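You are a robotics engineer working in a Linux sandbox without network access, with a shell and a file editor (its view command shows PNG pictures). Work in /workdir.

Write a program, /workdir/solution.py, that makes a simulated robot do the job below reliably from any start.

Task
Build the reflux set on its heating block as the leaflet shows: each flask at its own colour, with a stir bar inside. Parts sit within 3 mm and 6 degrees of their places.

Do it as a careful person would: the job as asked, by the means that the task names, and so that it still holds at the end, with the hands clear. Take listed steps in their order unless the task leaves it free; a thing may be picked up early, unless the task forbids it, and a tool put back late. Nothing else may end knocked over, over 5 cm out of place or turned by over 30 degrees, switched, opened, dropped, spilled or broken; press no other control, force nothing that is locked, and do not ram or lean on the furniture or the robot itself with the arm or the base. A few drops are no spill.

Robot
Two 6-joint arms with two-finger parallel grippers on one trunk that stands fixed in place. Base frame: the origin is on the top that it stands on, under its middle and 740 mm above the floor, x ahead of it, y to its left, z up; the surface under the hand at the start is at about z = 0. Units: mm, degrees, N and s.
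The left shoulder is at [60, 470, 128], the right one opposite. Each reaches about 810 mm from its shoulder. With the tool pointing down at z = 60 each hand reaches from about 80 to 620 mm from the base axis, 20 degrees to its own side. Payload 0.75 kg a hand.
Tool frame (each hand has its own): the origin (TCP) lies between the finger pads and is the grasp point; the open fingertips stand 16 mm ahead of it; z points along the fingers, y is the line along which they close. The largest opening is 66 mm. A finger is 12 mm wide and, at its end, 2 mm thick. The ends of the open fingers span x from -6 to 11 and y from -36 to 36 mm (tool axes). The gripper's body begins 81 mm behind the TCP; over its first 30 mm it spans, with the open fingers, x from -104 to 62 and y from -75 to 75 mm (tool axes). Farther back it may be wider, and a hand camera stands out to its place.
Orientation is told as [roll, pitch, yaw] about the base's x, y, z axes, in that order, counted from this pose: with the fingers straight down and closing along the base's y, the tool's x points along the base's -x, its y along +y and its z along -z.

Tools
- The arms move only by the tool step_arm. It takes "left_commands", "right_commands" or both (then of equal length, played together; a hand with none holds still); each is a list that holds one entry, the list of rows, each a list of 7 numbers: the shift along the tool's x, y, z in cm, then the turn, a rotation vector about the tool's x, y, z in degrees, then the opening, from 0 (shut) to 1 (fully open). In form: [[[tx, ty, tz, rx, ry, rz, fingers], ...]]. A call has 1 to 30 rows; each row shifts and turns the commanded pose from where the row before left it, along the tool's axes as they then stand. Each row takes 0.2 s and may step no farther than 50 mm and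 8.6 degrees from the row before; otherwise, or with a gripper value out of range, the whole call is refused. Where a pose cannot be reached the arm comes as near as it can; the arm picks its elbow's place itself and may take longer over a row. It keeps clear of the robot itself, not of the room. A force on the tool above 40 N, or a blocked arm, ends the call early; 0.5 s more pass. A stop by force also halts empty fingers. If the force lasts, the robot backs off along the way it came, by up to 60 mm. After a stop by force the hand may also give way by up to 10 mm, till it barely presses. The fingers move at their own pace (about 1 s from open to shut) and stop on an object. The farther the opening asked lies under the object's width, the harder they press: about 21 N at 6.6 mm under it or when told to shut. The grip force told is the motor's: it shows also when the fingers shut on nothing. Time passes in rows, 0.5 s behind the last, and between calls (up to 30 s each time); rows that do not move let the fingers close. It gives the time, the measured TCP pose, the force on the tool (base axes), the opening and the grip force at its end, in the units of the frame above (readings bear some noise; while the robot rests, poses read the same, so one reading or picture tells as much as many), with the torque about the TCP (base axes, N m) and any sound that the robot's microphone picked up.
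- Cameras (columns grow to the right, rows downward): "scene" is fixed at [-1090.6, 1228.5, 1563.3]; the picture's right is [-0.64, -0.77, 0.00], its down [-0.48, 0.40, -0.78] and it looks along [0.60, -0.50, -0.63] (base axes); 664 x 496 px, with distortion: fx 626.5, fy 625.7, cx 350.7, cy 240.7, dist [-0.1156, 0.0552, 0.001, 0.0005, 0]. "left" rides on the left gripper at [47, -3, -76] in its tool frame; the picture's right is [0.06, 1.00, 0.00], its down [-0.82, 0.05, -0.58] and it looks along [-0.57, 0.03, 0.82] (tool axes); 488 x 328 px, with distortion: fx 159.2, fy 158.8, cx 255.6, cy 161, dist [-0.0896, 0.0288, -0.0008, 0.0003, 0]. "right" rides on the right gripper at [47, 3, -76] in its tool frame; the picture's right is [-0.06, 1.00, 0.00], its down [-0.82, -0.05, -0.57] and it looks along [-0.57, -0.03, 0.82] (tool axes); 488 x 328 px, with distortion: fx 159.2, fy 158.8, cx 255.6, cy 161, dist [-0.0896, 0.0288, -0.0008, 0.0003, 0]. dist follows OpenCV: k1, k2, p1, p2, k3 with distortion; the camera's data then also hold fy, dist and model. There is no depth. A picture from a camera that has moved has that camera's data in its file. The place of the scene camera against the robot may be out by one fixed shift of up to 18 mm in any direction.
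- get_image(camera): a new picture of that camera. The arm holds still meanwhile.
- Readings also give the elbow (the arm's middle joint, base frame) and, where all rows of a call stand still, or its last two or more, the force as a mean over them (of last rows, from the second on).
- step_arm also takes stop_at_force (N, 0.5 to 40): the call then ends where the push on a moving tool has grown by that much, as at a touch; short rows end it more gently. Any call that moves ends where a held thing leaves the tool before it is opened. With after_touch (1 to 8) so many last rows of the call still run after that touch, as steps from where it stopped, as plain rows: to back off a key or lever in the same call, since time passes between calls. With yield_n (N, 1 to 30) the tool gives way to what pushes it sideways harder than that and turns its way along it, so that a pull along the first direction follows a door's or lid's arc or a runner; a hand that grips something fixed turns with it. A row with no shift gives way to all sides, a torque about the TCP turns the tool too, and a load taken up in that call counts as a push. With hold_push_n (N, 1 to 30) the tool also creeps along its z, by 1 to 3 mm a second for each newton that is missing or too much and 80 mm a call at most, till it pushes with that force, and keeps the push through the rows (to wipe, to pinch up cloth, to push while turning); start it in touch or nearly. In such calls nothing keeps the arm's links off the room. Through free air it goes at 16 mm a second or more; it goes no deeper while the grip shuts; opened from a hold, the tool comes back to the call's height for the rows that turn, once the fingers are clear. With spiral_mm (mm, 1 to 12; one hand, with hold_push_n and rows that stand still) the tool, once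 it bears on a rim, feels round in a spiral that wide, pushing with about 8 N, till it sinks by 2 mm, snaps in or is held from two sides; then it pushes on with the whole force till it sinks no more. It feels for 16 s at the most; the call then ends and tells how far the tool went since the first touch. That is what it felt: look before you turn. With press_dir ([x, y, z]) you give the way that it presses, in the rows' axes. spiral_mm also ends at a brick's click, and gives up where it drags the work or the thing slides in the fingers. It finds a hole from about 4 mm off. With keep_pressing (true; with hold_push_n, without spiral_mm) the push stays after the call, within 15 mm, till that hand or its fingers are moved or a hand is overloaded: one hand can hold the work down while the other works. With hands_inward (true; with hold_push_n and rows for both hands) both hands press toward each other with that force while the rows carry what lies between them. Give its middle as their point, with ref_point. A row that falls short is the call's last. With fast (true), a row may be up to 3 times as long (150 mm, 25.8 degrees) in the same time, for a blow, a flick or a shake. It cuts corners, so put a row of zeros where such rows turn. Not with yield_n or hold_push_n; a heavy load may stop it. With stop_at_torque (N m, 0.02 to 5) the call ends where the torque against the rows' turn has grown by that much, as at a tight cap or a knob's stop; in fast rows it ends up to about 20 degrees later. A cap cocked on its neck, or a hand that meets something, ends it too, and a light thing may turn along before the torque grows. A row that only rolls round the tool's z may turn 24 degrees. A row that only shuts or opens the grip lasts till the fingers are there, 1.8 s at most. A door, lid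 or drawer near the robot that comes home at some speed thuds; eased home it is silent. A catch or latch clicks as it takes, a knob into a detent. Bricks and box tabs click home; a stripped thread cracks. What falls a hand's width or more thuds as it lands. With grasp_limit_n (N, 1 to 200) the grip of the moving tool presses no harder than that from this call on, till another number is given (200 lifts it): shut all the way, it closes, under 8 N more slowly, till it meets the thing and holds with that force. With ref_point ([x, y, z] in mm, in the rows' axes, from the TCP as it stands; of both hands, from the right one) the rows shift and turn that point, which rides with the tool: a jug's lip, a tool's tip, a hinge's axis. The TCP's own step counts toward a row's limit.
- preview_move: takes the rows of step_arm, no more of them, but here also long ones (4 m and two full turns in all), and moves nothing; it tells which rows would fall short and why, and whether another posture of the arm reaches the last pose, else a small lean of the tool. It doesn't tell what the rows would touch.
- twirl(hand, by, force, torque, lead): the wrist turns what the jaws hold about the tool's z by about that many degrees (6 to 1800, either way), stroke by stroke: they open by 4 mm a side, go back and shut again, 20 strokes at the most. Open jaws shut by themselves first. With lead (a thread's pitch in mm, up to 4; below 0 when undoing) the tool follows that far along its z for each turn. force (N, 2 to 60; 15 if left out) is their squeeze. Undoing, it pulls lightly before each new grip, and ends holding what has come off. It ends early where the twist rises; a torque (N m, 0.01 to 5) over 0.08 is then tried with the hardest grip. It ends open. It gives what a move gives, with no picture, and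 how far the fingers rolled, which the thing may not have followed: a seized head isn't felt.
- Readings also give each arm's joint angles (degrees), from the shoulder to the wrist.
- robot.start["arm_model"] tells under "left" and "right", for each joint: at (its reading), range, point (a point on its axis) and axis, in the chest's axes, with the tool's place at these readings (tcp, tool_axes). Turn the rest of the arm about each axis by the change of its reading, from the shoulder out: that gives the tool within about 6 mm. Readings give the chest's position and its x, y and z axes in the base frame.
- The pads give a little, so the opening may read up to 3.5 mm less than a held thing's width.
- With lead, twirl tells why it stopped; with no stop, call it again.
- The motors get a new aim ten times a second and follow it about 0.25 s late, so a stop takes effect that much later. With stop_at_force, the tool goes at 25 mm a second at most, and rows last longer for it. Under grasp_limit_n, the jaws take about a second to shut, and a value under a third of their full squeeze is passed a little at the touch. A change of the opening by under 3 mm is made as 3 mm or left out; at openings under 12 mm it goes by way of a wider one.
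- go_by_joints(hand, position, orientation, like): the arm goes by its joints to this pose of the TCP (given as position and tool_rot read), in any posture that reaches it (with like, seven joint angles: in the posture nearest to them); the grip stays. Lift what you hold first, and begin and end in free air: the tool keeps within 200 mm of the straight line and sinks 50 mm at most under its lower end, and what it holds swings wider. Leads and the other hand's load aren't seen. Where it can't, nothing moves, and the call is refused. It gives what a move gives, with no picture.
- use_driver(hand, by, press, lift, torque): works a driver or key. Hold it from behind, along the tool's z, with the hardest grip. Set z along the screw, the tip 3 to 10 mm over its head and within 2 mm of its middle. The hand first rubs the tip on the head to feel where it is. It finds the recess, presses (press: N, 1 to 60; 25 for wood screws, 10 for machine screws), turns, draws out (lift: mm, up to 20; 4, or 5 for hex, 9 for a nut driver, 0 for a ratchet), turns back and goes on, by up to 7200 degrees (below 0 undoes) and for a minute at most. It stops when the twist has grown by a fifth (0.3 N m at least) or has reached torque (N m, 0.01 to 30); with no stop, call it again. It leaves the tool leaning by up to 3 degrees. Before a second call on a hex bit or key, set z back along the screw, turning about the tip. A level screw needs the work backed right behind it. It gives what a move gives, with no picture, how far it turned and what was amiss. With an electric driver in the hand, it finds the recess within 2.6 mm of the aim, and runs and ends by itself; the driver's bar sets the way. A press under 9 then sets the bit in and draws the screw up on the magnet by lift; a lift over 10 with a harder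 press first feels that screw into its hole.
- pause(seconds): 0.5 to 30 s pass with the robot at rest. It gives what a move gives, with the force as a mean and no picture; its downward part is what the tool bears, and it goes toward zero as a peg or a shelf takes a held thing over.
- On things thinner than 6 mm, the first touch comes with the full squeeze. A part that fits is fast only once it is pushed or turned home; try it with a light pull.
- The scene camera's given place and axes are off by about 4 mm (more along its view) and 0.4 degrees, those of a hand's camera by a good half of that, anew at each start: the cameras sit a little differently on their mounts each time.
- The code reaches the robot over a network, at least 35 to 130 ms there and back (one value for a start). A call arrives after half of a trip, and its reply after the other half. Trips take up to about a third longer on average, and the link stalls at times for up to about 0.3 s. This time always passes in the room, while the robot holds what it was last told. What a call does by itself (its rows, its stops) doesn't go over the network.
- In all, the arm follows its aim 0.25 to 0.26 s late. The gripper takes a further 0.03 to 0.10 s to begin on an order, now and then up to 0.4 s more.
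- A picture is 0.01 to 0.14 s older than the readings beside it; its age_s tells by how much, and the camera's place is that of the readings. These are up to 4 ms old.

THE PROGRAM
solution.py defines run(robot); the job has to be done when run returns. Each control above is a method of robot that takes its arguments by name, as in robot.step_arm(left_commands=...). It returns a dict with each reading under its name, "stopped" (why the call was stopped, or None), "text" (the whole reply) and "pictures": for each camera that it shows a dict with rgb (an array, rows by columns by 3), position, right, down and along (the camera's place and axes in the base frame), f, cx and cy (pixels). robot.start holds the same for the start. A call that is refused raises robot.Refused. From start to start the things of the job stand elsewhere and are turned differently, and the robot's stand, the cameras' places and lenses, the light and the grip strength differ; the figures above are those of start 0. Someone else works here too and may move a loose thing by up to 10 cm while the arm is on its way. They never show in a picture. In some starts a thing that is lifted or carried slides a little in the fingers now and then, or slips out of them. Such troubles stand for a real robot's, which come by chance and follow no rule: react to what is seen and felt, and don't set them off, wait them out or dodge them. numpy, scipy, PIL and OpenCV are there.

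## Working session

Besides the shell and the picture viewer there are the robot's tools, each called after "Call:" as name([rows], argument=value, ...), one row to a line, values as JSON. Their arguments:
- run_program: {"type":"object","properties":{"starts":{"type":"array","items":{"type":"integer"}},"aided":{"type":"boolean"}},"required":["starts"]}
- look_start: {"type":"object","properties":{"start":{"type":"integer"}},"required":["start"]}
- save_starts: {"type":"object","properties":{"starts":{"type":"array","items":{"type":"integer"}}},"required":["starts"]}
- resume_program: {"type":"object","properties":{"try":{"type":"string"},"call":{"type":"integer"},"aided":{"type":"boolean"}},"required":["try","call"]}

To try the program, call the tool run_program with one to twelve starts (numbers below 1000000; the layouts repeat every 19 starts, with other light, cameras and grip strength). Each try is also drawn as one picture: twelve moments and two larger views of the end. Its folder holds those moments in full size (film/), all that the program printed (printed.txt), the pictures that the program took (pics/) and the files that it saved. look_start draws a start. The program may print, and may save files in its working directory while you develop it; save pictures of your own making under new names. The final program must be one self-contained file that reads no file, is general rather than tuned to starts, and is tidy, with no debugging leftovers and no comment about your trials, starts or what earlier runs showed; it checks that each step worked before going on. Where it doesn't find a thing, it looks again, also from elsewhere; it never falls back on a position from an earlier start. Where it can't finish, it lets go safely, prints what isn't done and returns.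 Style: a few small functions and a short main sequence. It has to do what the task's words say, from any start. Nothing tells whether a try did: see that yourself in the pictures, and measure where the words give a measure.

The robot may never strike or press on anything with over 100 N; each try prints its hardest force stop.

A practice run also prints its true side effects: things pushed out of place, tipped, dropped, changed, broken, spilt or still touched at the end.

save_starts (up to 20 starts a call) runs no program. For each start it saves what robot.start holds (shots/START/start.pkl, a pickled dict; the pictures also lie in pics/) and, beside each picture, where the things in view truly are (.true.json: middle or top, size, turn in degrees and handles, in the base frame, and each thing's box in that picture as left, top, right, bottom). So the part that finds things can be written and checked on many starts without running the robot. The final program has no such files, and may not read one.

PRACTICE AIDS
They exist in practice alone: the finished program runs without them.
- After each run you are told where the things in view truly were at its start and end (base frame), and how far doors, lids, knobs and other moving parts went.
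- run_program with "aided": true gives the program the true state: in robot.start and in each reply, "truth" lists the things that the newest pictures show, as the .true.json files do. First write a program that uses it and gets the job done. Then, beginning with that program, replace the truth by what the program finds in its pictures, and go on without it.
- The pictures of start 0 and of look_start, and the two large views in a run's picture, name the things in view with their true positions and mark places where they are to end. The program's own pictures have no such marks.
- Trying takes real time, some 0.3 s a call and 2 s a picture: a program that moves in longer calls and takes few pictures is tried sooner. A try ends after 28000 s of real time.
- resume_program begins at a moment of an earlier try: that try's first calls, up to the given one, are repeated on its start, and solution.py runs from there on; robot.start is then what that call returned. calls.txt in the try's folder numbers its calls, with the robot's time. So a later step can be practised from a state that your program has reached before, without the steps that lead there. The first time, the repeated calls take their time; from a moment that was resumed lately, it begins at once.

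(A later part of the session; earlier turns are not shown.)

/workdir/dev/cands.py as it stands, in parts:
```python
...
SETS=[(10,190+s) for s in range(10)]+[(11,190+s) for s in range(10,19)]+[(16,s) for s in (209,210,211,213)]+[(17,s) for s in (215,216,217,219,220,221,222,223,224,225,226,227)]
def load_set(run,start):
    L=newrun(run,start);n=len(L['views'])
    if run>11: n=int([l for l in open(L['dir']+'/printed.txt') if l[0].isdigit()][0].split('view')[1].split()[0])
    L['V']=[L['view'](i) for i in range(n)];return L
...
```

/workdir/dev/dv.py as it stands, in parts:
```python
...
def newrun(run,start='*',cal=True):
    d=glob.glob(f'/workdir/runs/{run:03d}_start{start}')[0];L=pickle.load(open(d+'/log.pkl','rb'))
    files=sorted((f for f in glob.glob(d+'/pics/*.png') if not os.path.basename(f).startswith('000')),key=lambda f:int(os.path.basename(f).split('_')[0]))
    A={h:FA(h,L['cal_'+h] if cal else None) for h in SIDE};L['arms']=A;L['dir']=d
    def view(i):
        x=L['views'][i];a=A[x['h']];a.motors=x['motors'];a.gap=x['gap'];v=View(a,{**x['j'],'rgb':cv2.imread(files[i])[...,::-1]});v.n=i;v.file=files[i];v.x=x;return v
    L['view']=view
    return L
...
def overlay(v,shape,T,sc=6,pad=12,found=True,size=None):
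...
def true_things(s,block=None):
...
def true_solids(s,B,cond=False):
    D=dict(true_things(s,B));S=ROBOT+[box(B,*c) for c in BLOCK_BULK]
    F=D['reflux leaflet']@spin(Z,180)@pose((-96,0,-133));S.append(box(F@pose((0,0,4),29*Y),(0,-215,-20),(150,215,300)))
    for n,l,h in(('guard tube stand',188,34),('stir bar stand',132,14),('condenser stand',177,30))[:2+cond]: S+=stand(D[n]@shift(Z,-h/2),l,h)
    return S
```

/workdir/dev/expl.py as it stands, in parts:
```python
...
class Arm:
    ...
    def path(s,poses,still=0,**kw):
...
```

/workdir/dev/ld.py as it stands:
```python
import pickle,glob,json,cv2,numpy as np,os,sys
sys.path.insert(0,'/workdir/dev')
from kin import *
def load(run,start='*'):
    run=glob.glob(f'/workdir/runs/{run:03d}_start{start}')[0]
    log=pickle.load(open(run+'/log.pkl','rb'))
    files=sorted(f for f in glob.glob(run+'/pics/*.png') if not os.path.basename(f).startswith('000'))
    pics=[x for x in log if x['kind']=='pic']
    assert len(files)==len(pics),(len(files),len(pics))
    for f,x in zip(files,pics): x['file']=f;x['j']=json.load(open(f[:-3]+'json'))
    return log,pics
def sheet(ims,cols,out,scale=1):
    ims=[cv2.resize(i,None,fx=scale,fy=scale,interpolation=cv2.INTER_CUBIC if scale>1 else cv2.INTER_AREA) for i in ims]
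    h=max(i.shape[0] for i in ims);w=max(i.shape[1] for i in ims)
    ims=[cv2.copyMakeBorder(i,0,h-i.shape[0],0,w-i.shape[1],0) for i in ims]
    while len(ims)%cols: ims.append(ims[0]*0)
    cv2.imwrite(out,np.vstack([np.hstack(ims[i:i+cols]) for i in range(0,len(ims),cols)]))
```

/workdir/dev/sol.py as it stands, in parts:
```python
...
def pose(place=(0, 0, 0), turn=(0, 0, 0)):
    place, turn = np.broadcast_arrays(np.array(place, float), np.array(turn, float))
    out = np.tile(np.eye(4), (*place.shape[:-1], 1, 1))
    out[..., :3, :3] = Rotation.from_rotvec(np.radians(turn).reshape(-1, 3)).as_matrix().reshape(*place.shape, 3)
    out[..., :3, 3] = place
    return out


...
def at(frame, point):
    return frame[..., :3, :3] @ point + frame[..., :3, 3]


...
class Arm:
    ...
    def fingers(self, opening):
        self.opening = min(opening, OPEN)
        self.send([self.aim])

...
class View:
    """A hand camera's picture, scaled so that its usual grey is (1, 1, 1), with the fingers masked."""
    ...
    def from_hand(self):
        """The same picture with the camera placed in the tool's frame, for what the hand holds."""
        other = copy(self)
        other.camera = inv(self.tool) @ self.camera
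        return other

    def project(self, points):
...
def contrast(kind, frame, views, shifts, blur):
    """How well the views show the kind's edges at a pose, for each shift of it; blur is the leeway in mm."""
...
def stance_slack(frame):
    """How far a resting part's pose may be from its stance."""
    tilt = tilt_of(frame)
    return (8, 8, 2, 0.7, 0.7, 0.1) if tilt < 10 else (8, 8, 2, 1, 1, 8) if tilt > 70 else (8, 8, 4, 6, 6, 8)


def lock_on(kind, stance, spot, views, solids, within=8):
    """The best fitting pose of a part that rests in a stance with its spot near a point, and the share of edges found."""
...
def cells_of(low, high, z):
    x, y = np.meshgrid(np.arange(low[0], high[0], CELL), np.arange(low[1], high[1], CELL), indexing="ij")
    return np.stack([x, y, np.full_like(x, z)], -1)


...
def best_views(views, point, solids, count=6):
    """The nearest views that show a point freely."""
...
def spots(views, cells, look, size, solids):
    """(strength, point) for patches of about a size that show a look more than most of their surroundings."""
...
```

```bash
cd /workdir/dev; tail -qn2 /tmp/o1 /tmp/o2; cat > t.py <<'E'
from dv import *
C=[c for f in sorted(glob.glob('bench/cand_*.pk')) for c in pickle.load(open(f,'rb'))]
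import collections
for c in C: c['k']=c['kind'].split()[-1]
for k in('flask','thermometer','condenser','tube','bar'):
  for st in range(3):
    G=[c for c in C if c['k']==k and c['st']==st]
    if not G: continue
    R={}
    for c in G:
        if c['d']<4:
            key=(c['run'],c['start'],c['kind'],tuple(np.round(at(c['F'],10*Z)/30)))
            if key not in R or R[key]['share']<c['share']: R[key]=c
    f=lambda c:'%d/%d%s'%(c['share']*100,c['con']*100,'p%.0f'%c['pen'] if c['pen']>0 else '')
    print(k,st,'real',len(R),' '.join(f(c) for c in sorted(R.values(),key=lambda c:c['share'])[:9]),'| maxrank',max([c['rank'] for c in R.values()]+[0]),'maxpen %.0f'%max([c['pen'] for c in R.values()]+[-99]),'mincon %.2f'%min([c['con'] for c in R.values()]+[9]))
    P=[c for c in G if c['d']>25 and c['pen2']<3]
    print('     phantom',len(P),' '.join(f(c) for c in sorted(P,key=lambda c:-c['share'])[:16]))
E
python3 t.py
```

```text
17 225 61
17 227 62
    raise Failed("the condenser stand was not found")
sol.Failed: the condenser stand was not found
flask 0 real 90 69/58 71/53 72/57 72/59 72/60 72/57 72/66 73/61 73/53 | maxrank 1 maxpen -7 mincon 0.53
     phantom 137 20/11p24 19/8p26 19/6p26 19/6p26 19/10p25 19/4p26 18/8p28 18/8p27 18/9p25 18/7p25 17/8p25 17/7p25 17/7p26 17/5p29 17/11p17 17/11p26
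flask 1 real 0  | maxrank 0 maxpen -99 mincon 9.00
     phantom 91 42/8p27 38/10p30 38/14p25 29/12p26 25/9p31 24/14p6 24/28 24/30 23/31 23/30 22/17p9 22/13p16 22/6p17 22/8p17 22/20p8 21/14p29
thermometer 0 real 28 55/64 56/57 56/62 59/64 59/59 60/58 61/64 61/63 61/61 | maxrank 0 maxpen -5 mincon 0.58
     phantom 29 32/23p4 29/17 28/21 27/18 26/26 25/22 24/19 23/20p5 23/17 22/19 22/17 22/18 21/16 21/12 21/15 20/15
thermometer 1 real 2 50/59 58/60p0 | maxrank 0 maxpen 0 mincon 0.59
     phantom 151 38/18p36 34/15p35 25/14p35 24/5p16 23/13p10 20/12p23 19/10p19 19/9p20 18/10p17 18/12p22 17/13p8 16/13p23 16/15p13 16/11p15 16/14p18 16/18
condenser 0 real 0  | maxrank 0 maxpen -99 mincon 9.00
     phantom 36 55/18p20 51/17p26 47/26p20 46/22p22 46/23p19 45/23p21 41/17p27 40/29p18 39/26p18 37/19p21 35/16p28 34/16p18 34/17p17 33/20p15 32/21p16 30/23p14
condenser 1 real 90 52/32p21 53/38p20 56/35p21 56/40p21 57/45p21 60/34p21 60/38p21 60/48p21 60/36p21 | maxrank 7 maxpen 22 mincon 0.30
     phantom 194 30/9p10 28/8p13 24/8 24/13p14 23/15 22/12 22/9p10 22/10 21/16p0 21/12 21/3p9 20/10p16 19/10p22 19/7p9 19/8 18/5p7
tube 0 real 5 53/35p5 58/41 58/45 62/49 72/42 | maxrank 0 maxpen 5 mincon 0.35
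     phantom 42 29/23p8 27/17p15 25/18p6 24/14p8 22/17p1 22/12p3 22/16 22/17 21/12p2 21/12 21/14 21/15 20/11p1 20/13 19/15 19/16p8
tube 1 real 83 37/20 39/27 43/27 43/29 43/27 44/28 44/24 44/24 44/28 | maxrank 2 maxpen -3 mincon 0.21
     phantom 16 24/19 22/12p17 19/20 18/15 12/14p12 11/8 9/6 8/8p3 7/14p17 6/16p17 5/15p17 3/14p17 1/7p17 0/14p17 0/11p19 0/8p17
tube 2 real 3 30/20 30/23 64/49 | maxrank 1 maxpen -1 mincon 0.20
     phantom 11 30/6p23 24/16p21 20/15p11 20/12p17 19/12 18/19p17 17/14p17 14/12p17 12/5p19 9/11p17 6/16p16
bar 0 real 82 76/59 76/51 77/54 78/50 78/60 78/55 79/52 80/58 81/47 | maxrank 3 maxpen -1 mincon 0.47
     phantom 45 82/36p7 79/38p6 75/33p7 66/28p4 56/27 53/23 51/43 49/30 48/21p3 48/25p8 45/16 45/29 44/31 44/22 44/40 43/21
bar 1 real 8 55/26p9 58/26p9 64/21p10 64/25p10 65/19p8 69/22p9 69/23p10 70/21p10 | maxrank 0 maxpen 10 mincon 0.19
     phantom 0 
```

```bash
cd /workdir/dev; grep -v "^ " /tmp/o2 | tail -4 | head -2; cat > t.py <<'E'
from cands import *
done={os.path.basename(f)[5:-3] for f in glob.glob('bench/cand_*')}
run,start=[s for s in SETS if '%d_%d'%s not in done][0];print(run,start)
L=load_set(run,start);V=L['V'];B=L['block'];T=true_things(start,B)
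print(len(V),[(n,F[:3,3]) for n,F in T if 'cond' in n or 'stand' in n])
S=true_solids(start,B)
for k,(q,p) in enumerate(sorted(spots(V,cells_of(*TABLE,130),'dark',10,S),key=lambda p:-p[0])[:14]):
    near=best_views(V,p,S);print(k,'%.2f'%q,p,len(near),len(near)>1 and '%.2f'%lock_on(CONDENSER,CONDENSER.stances[1],p,near,S,14)[1])
E
python3 t.py; grep loose ../runs/016_start210/printed.txt | grep cond | head -3
```

```text
16 211 64
17 215 60
17 217
66 [('air condenser', array([ 261.91, -169.73,   70.  ])), ('air condenser', array([ 274.12, -223.68,   70.  ])), ('air condenser', array([ 285.33, -277.64,   70.  ])), ('condenser stand', array([ 274.12, -223.68,   15.  ])), ('stir bar stand', array([160.09, 298.88,   7.  ])), ('guard tube stand', array([  58.04, -201.52,   17.  ]))]
0 0.65 [285.  592.5 130. ] 1 False
1 0.57 [ 282.5 -280.   130. ] 6 0.66
2 0.48 [367.5 592.5 130. ] 0 False
3 0.41 [ 272.5 -222.5  130. ] 6 0.62
4 0.38 [ 260. -170.  130.] 6 0.23
5 0.38 [205. 490. 130.] 2 0.12
6 0.36 [500.  592.5 130. ] 2 0.10
7 0.35 [ 140.  -392.5  130. ] 4 0.10
8 0.34 [102.5 372.5 130. ] 2 0.16
9 0.34 [482.5 590.  130. ] 2 0.12
10 0.34 [365.  522.5 130. ] 2 0.06
11 0.32 [ 137.5 -270.   130. ] 6 0.17
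12 0.30 [-57.5 432.5 130. ] 0 False
13 0.29 [142.5 400.  130. ] 3 0.11
  loose condenser [ 295.63 -255.6    69.3 ] 0 0.75
  loose condenser [ 291.87 -200.99   69.19] 0 0.74
  loose condenser [ 288.61 -145.93   69.01] 0 0.64
```

```bash
cd /workdir/dev; rm -f ../v/*.png; cat > t.py <<'E'
from cands import *
L=load_set(17,217);V=L['V'];B=L['block'];S=true_solids(217,B);p=np.array([260,-170,130.]);near=best_views(V,p,S);k=CONDENSER
F,q=lock_on(k,k.stances[1],p,near,S,14);print(F[:3,3],q)
G,q=fit(k,pose((261.9,-169.7,10)),near,stance_slack(F),S);print(G[:3,3],q)
for w in (4,6,8,10,14): print(w,[(f[:3,3],q) for f,q in [lock_on(k,k.stances[1],p,near,S,w)]])
print([contrast(k,f,near[:4],np.zeros((1,3)),b) for f in (F,G) for b in (2.8,1.6)])
ims=[]
for v in near:
    o=overlay(v,k,G,size=300,found=False);im=np.zeros((300,200,3),np.uint8);o=o[:300,:200];im[:o.shape[0],:o.shape[1]]=o;ims.append(im)
cv2.imwrite('../v/a.png',np.hstack(ims))
E
python3 t.py
```

```text
[ 246.4  -177.42    9.26] 0.22633744855967078
[ 262.73 -169.51    8.82] 0.5129740518962076
4 [(array([ 262.78, -169.5 ,    8.81]), np.float64(0.5069860279441117))]
6 [(array([ 262.78, -169.5 ,    8.81]), np.float64(0.5069860279441117))]
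8 [(array([ 262.78, -169.5 ,    8.81]), np.float64(0.5069860279441117))]
10 [(array([ 262.75, -169.48,    8.81]), np.float64(0.5089820359281437))]
14 [(array([ 246.4 , -177.42,    9.26]), np.float64(0.22633744855967078))]
[array([0.19]), array([0.14]), array([0.21]), array([0.24])]
```

View /workdir/v/a.png

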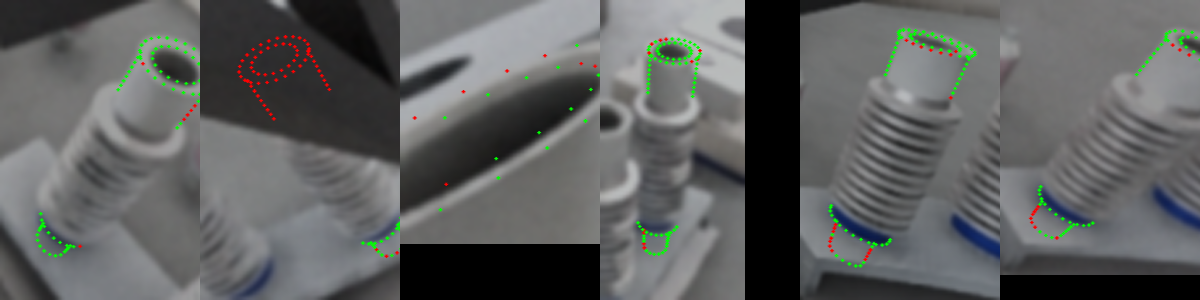

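```bash
cd /workdir/dev; rm -f ../v/*.png; cat > t.py <<'E'
from cands import *
ims=[]
for run,s in ((17,217),(17,226),(17,222),(16,213),(17,220),(17,224)):
    L=load_set(run,s);V=L['V']
    for h in SIDE:
        W=[v for v in V if v.x['h']==h];M=np.mean([1-v.clear for v in W],0);m=M>.5
        miss=np.array([(v.clear[m]>0).mean() for v in W]);extra=np.array([(v.clear[~m]==0).mean() for v in W])
        print(s,h,'miss',np.sort(miss)[[len(W)//2,-4,-3,-2,-1]],'extra',np.sort(extra)[[len(W)//2,-4,-3,-2,-1]])
        if s in(217,222):
            v=W[miss.argmax()];im=cv2.imread(v.file);im[v.clear==0]//=2;im[v.clear==0,2]+=100;ims.append(np.vstack([im,cv2.cvtColor(np.uint8(M*255),8)])[::2,::2])
cv2.imwrite('../v/a.png',np.hstack(ims))
E
python3 t.py
```

```text
217 left miss [0.02 0.46 0.47 0.47 0.54] extra [0.01 0.09 0.09 0.12 0.13]
217 right miss [0.1  0.51 0.51 0.53 0.54] extra [0.01 0.05 0.07 0.1  0.14]
226 left miss [0.01 0.03 0.03 0.04 0.05] extra [0.03 0.13 0.14 0.15 0.22]
226 right miss [0.02 0.07 0.07 0.08 0.1 ] extra [0.02 0.08 0.13 0.13 0.19]
222 left miss [0.01 0.45 0.45 0.45 0.47] extra [0.01 0.1  0.13 0.14 0.17]
222 right miss [0.08 0.52 0.52 0.52 0.52] extra [0.02 0.08 0.08 0.09 0.2 ]
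213 left miss [0.08 0.4  0.47 0.47 0.47] extra [0.02 0.06 0.12 0.13 0.13]
213 right miss [0.09 0.45 0.46 0.51 0.56] extra [0.03 0.09 0.12 0.13 0.21]
220 left miss [0.04 0.07 0.09 0.1  0.13] extra [0.01 0.12 0.12 0.13 0.13]
220 right miss [0.03 0.07 0.09 0.1  0.11] extra [0.01 0.07 0.12 0.12 0.19]
224 left miss [0.01 0.03 0.04 0.46 0.46] extra [0.01 0.11 0.12 0.13 0.17]
224 right miss [0.02 0.07 0.07 0.08 0.08] extra [0.04 0.12 0.12 0.13 0.2 ]
```

View /workdir/v/a.png

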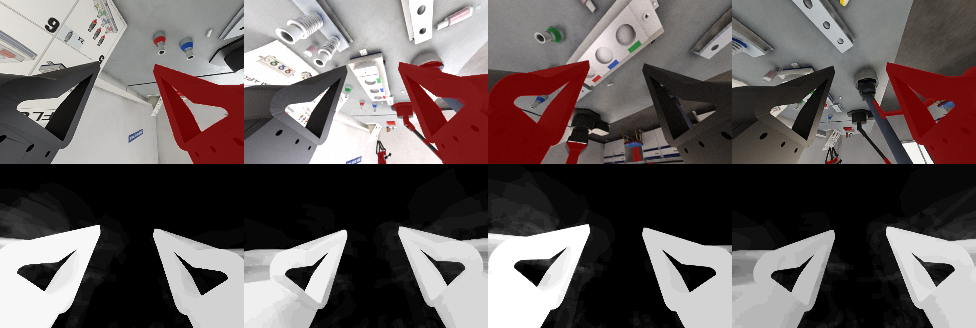

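```bash
cd /workdir/dev; rm -f ../v/*.png; cat > t.py <<'E'
from dv import *
G={}
for run,s in ((17,226),(17,220),(17,224),(17,219),(17,215)):
    L=newrun(run,s)
    for i,x in enumerate(L['views']):
        g=min((66,48,26.5,20.4,6.4),key=lambda g:abs(g-x['gap']))
        if abs(g-x['gap'])<.5 and len(G.setdefault((s,x['h'],g),[]))<14: G[s,x['h'],g].append(L['view'](i))
sets={k:(V[0],np.mean([1-v.clear for v in V],0)>.6) for k,V in G.items() if len(V)>=3}
def mask(v,P,g):
    m=np.zeros((328,488),np.uint8);h=v.from_hand()
    for side in(1,-1):
        Q=(P+g/2*Y)*(1,side,1);Q=np.concatenate([np.linspace(a,b,8) for a,b in zip(Q,np.roll(Q,-1,0))]);u=h.project(Q);u=u[u[:,0]>-999]
        cv2.fillPoly(m,[np.int32(np.rint(u))],1)
    return m
pickle.dump({k:(v.from_hand().camera,v.centre,v.focus,v.distortion,m) for k,(v,m) in sets.items()},open('bench/fingers.pk','wb'))
P=np.array([(6,1,15),(8,14,-12),(10,30,-35),(10,45,-55),(-12,30,-75),(-12,1,-60),(-3,1,14)],float)
ims=[]
for k,(v,m) in sets.items():
    if k[0]==226 and k[1]=='left' and k[2] in(66,6.4) or k[0]==220 and k[1]=='right' and k[2] in (26.5,48):
        im=cv2.imread(v.file);im=np.uint8(255*(im/255)**.5);c,_=cv2.findContours(mask(v,P,k[2]),0,1);cv2.drawContours(im,c,-1,(0,255,0),1);ims.append(im)
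cv2.imwrite('../v/a.png',np.vstack([np.hstack(ims[:2]),np.hstack(ims[2:4])]));print(len(sets))
E
python3 t.py
```

```text
Traceback (most recent call last):
  File "/workdir/dev/t.py", line 21, in <module>
    cv2.imwrite('../v/a.png',np.vstack([np.hstack(ims[:2]),np.hstack(ims[2:4])]));print(len(sets))
                             ~~~~~~~~~^^^^^^^^^^^^^^^^^^^^^^^^^^^^^^^^^^^^^^^^^^
ValueError: all the input array dimensions except for the concatenation axis must match exactly, but along dimension 1, the array at index 0 has size 976 and the array at index 1 has size 488
```

View /workdir/v/a.png

```text
The path /workdir/v/a.png does not exist. Please provide a valid path.
```

```bash
cd /workdir/dev; cat > t.py <<'E'
from dv import *
from scipy.ndimage import binary_fill_holes
D=pickle.load(open('bench/fingers.pk','rb'));S=[]
for k,(cam,c,f,d,m) in D.items():
    v=View.__new__(View);v.camera,v.centre,v.focus,v.distortion=cam,c,f,d
    W=np.where(m,1.,-4.);W[binary_fill_holes(m)&~m]=-.3;S.append((k,v,m,W))
def mask(v,P,g):
    m=np.zeros((328,488),np.uint8)
    for side in(1,-1): cv2.fillPoly(m,[np.int32(v.project((P+g/2*Y)*(1,side,1)))],1)
    return m
def score(P): return sum(W[mask(v,P,k[2])>0].sum()*(3 if k[2]==66 else 1) for k,v,m,W in S[::2])
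rng=np.random.default_rng(0)
P=np.array([(6,1,13),(8,22,-25),(10,60,-45),(-20,40,-85),(-10,14,-70),(-6,1,-50),(-1,1,13)],float);b=score(P)
for it in range(9000):
    Q=P.copy();Q[rng.integers(len(P))]+=rng.normal(0,rng.choice([.7,2,6]),3)
    if (np.array([v.project(Q+k[2]/2*Y) for k,v,_,_ in S[:8]])<-999).any(): continue
    s=score(Q)
    if s>b: P,b=Q,s
P=P.round();print(P.astype(int).tolist());ims=[]
for k,v,m,W in S:
    M=mask(v,P,k[2])>0
    if k[0] in(226,220): print(k,'covered %.2f'%M[m].mean(),'extra',(M&~binary_fill_holes(m)).sum())
    if k[0]==226 and len(ims)<8: ims.append(np.uint8(np.dstack([m*150,m*150,M*255]))[::2,::2])
ims+=[ims[0]*0]*(8-len(ims));cv2.imwrite('../v/a.png',np.vstack([np.hstack(ims[:4]),np.hstack(ims[4:])]))
E
python3 t.py
```

```text
[[10, -1, 10], [14, 30, -30], [28, 24, -50], [-5, 44, -69], [-52, 34, -89], [-30, 10, -44], [-3, 1, 15]]
(226, 'left', 66) covered 0.93 extra 159
(226, 'right', 66) covered 0.96 extra 598
(226, 'left', 6.4) covered 0.86 extra 398
(226, 'right', 26.5) covered 0.90 extra 2099
(220, 'left', 66) covered 0.96 extra 297
(220, 'right', 66) covered 0.98 extra 89
(220, 'left', 6.4) covered 0.92 extra 2608
(220, 'right', 26.5) covered 0.95 extra 3654
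(220, 'left', 26.5) covered 0.93 extra 1480
(220, 'left', 20.4) covered 0.92 extra 4631
(220, 'right', 20.4) covered 0.95 extra 2662
```

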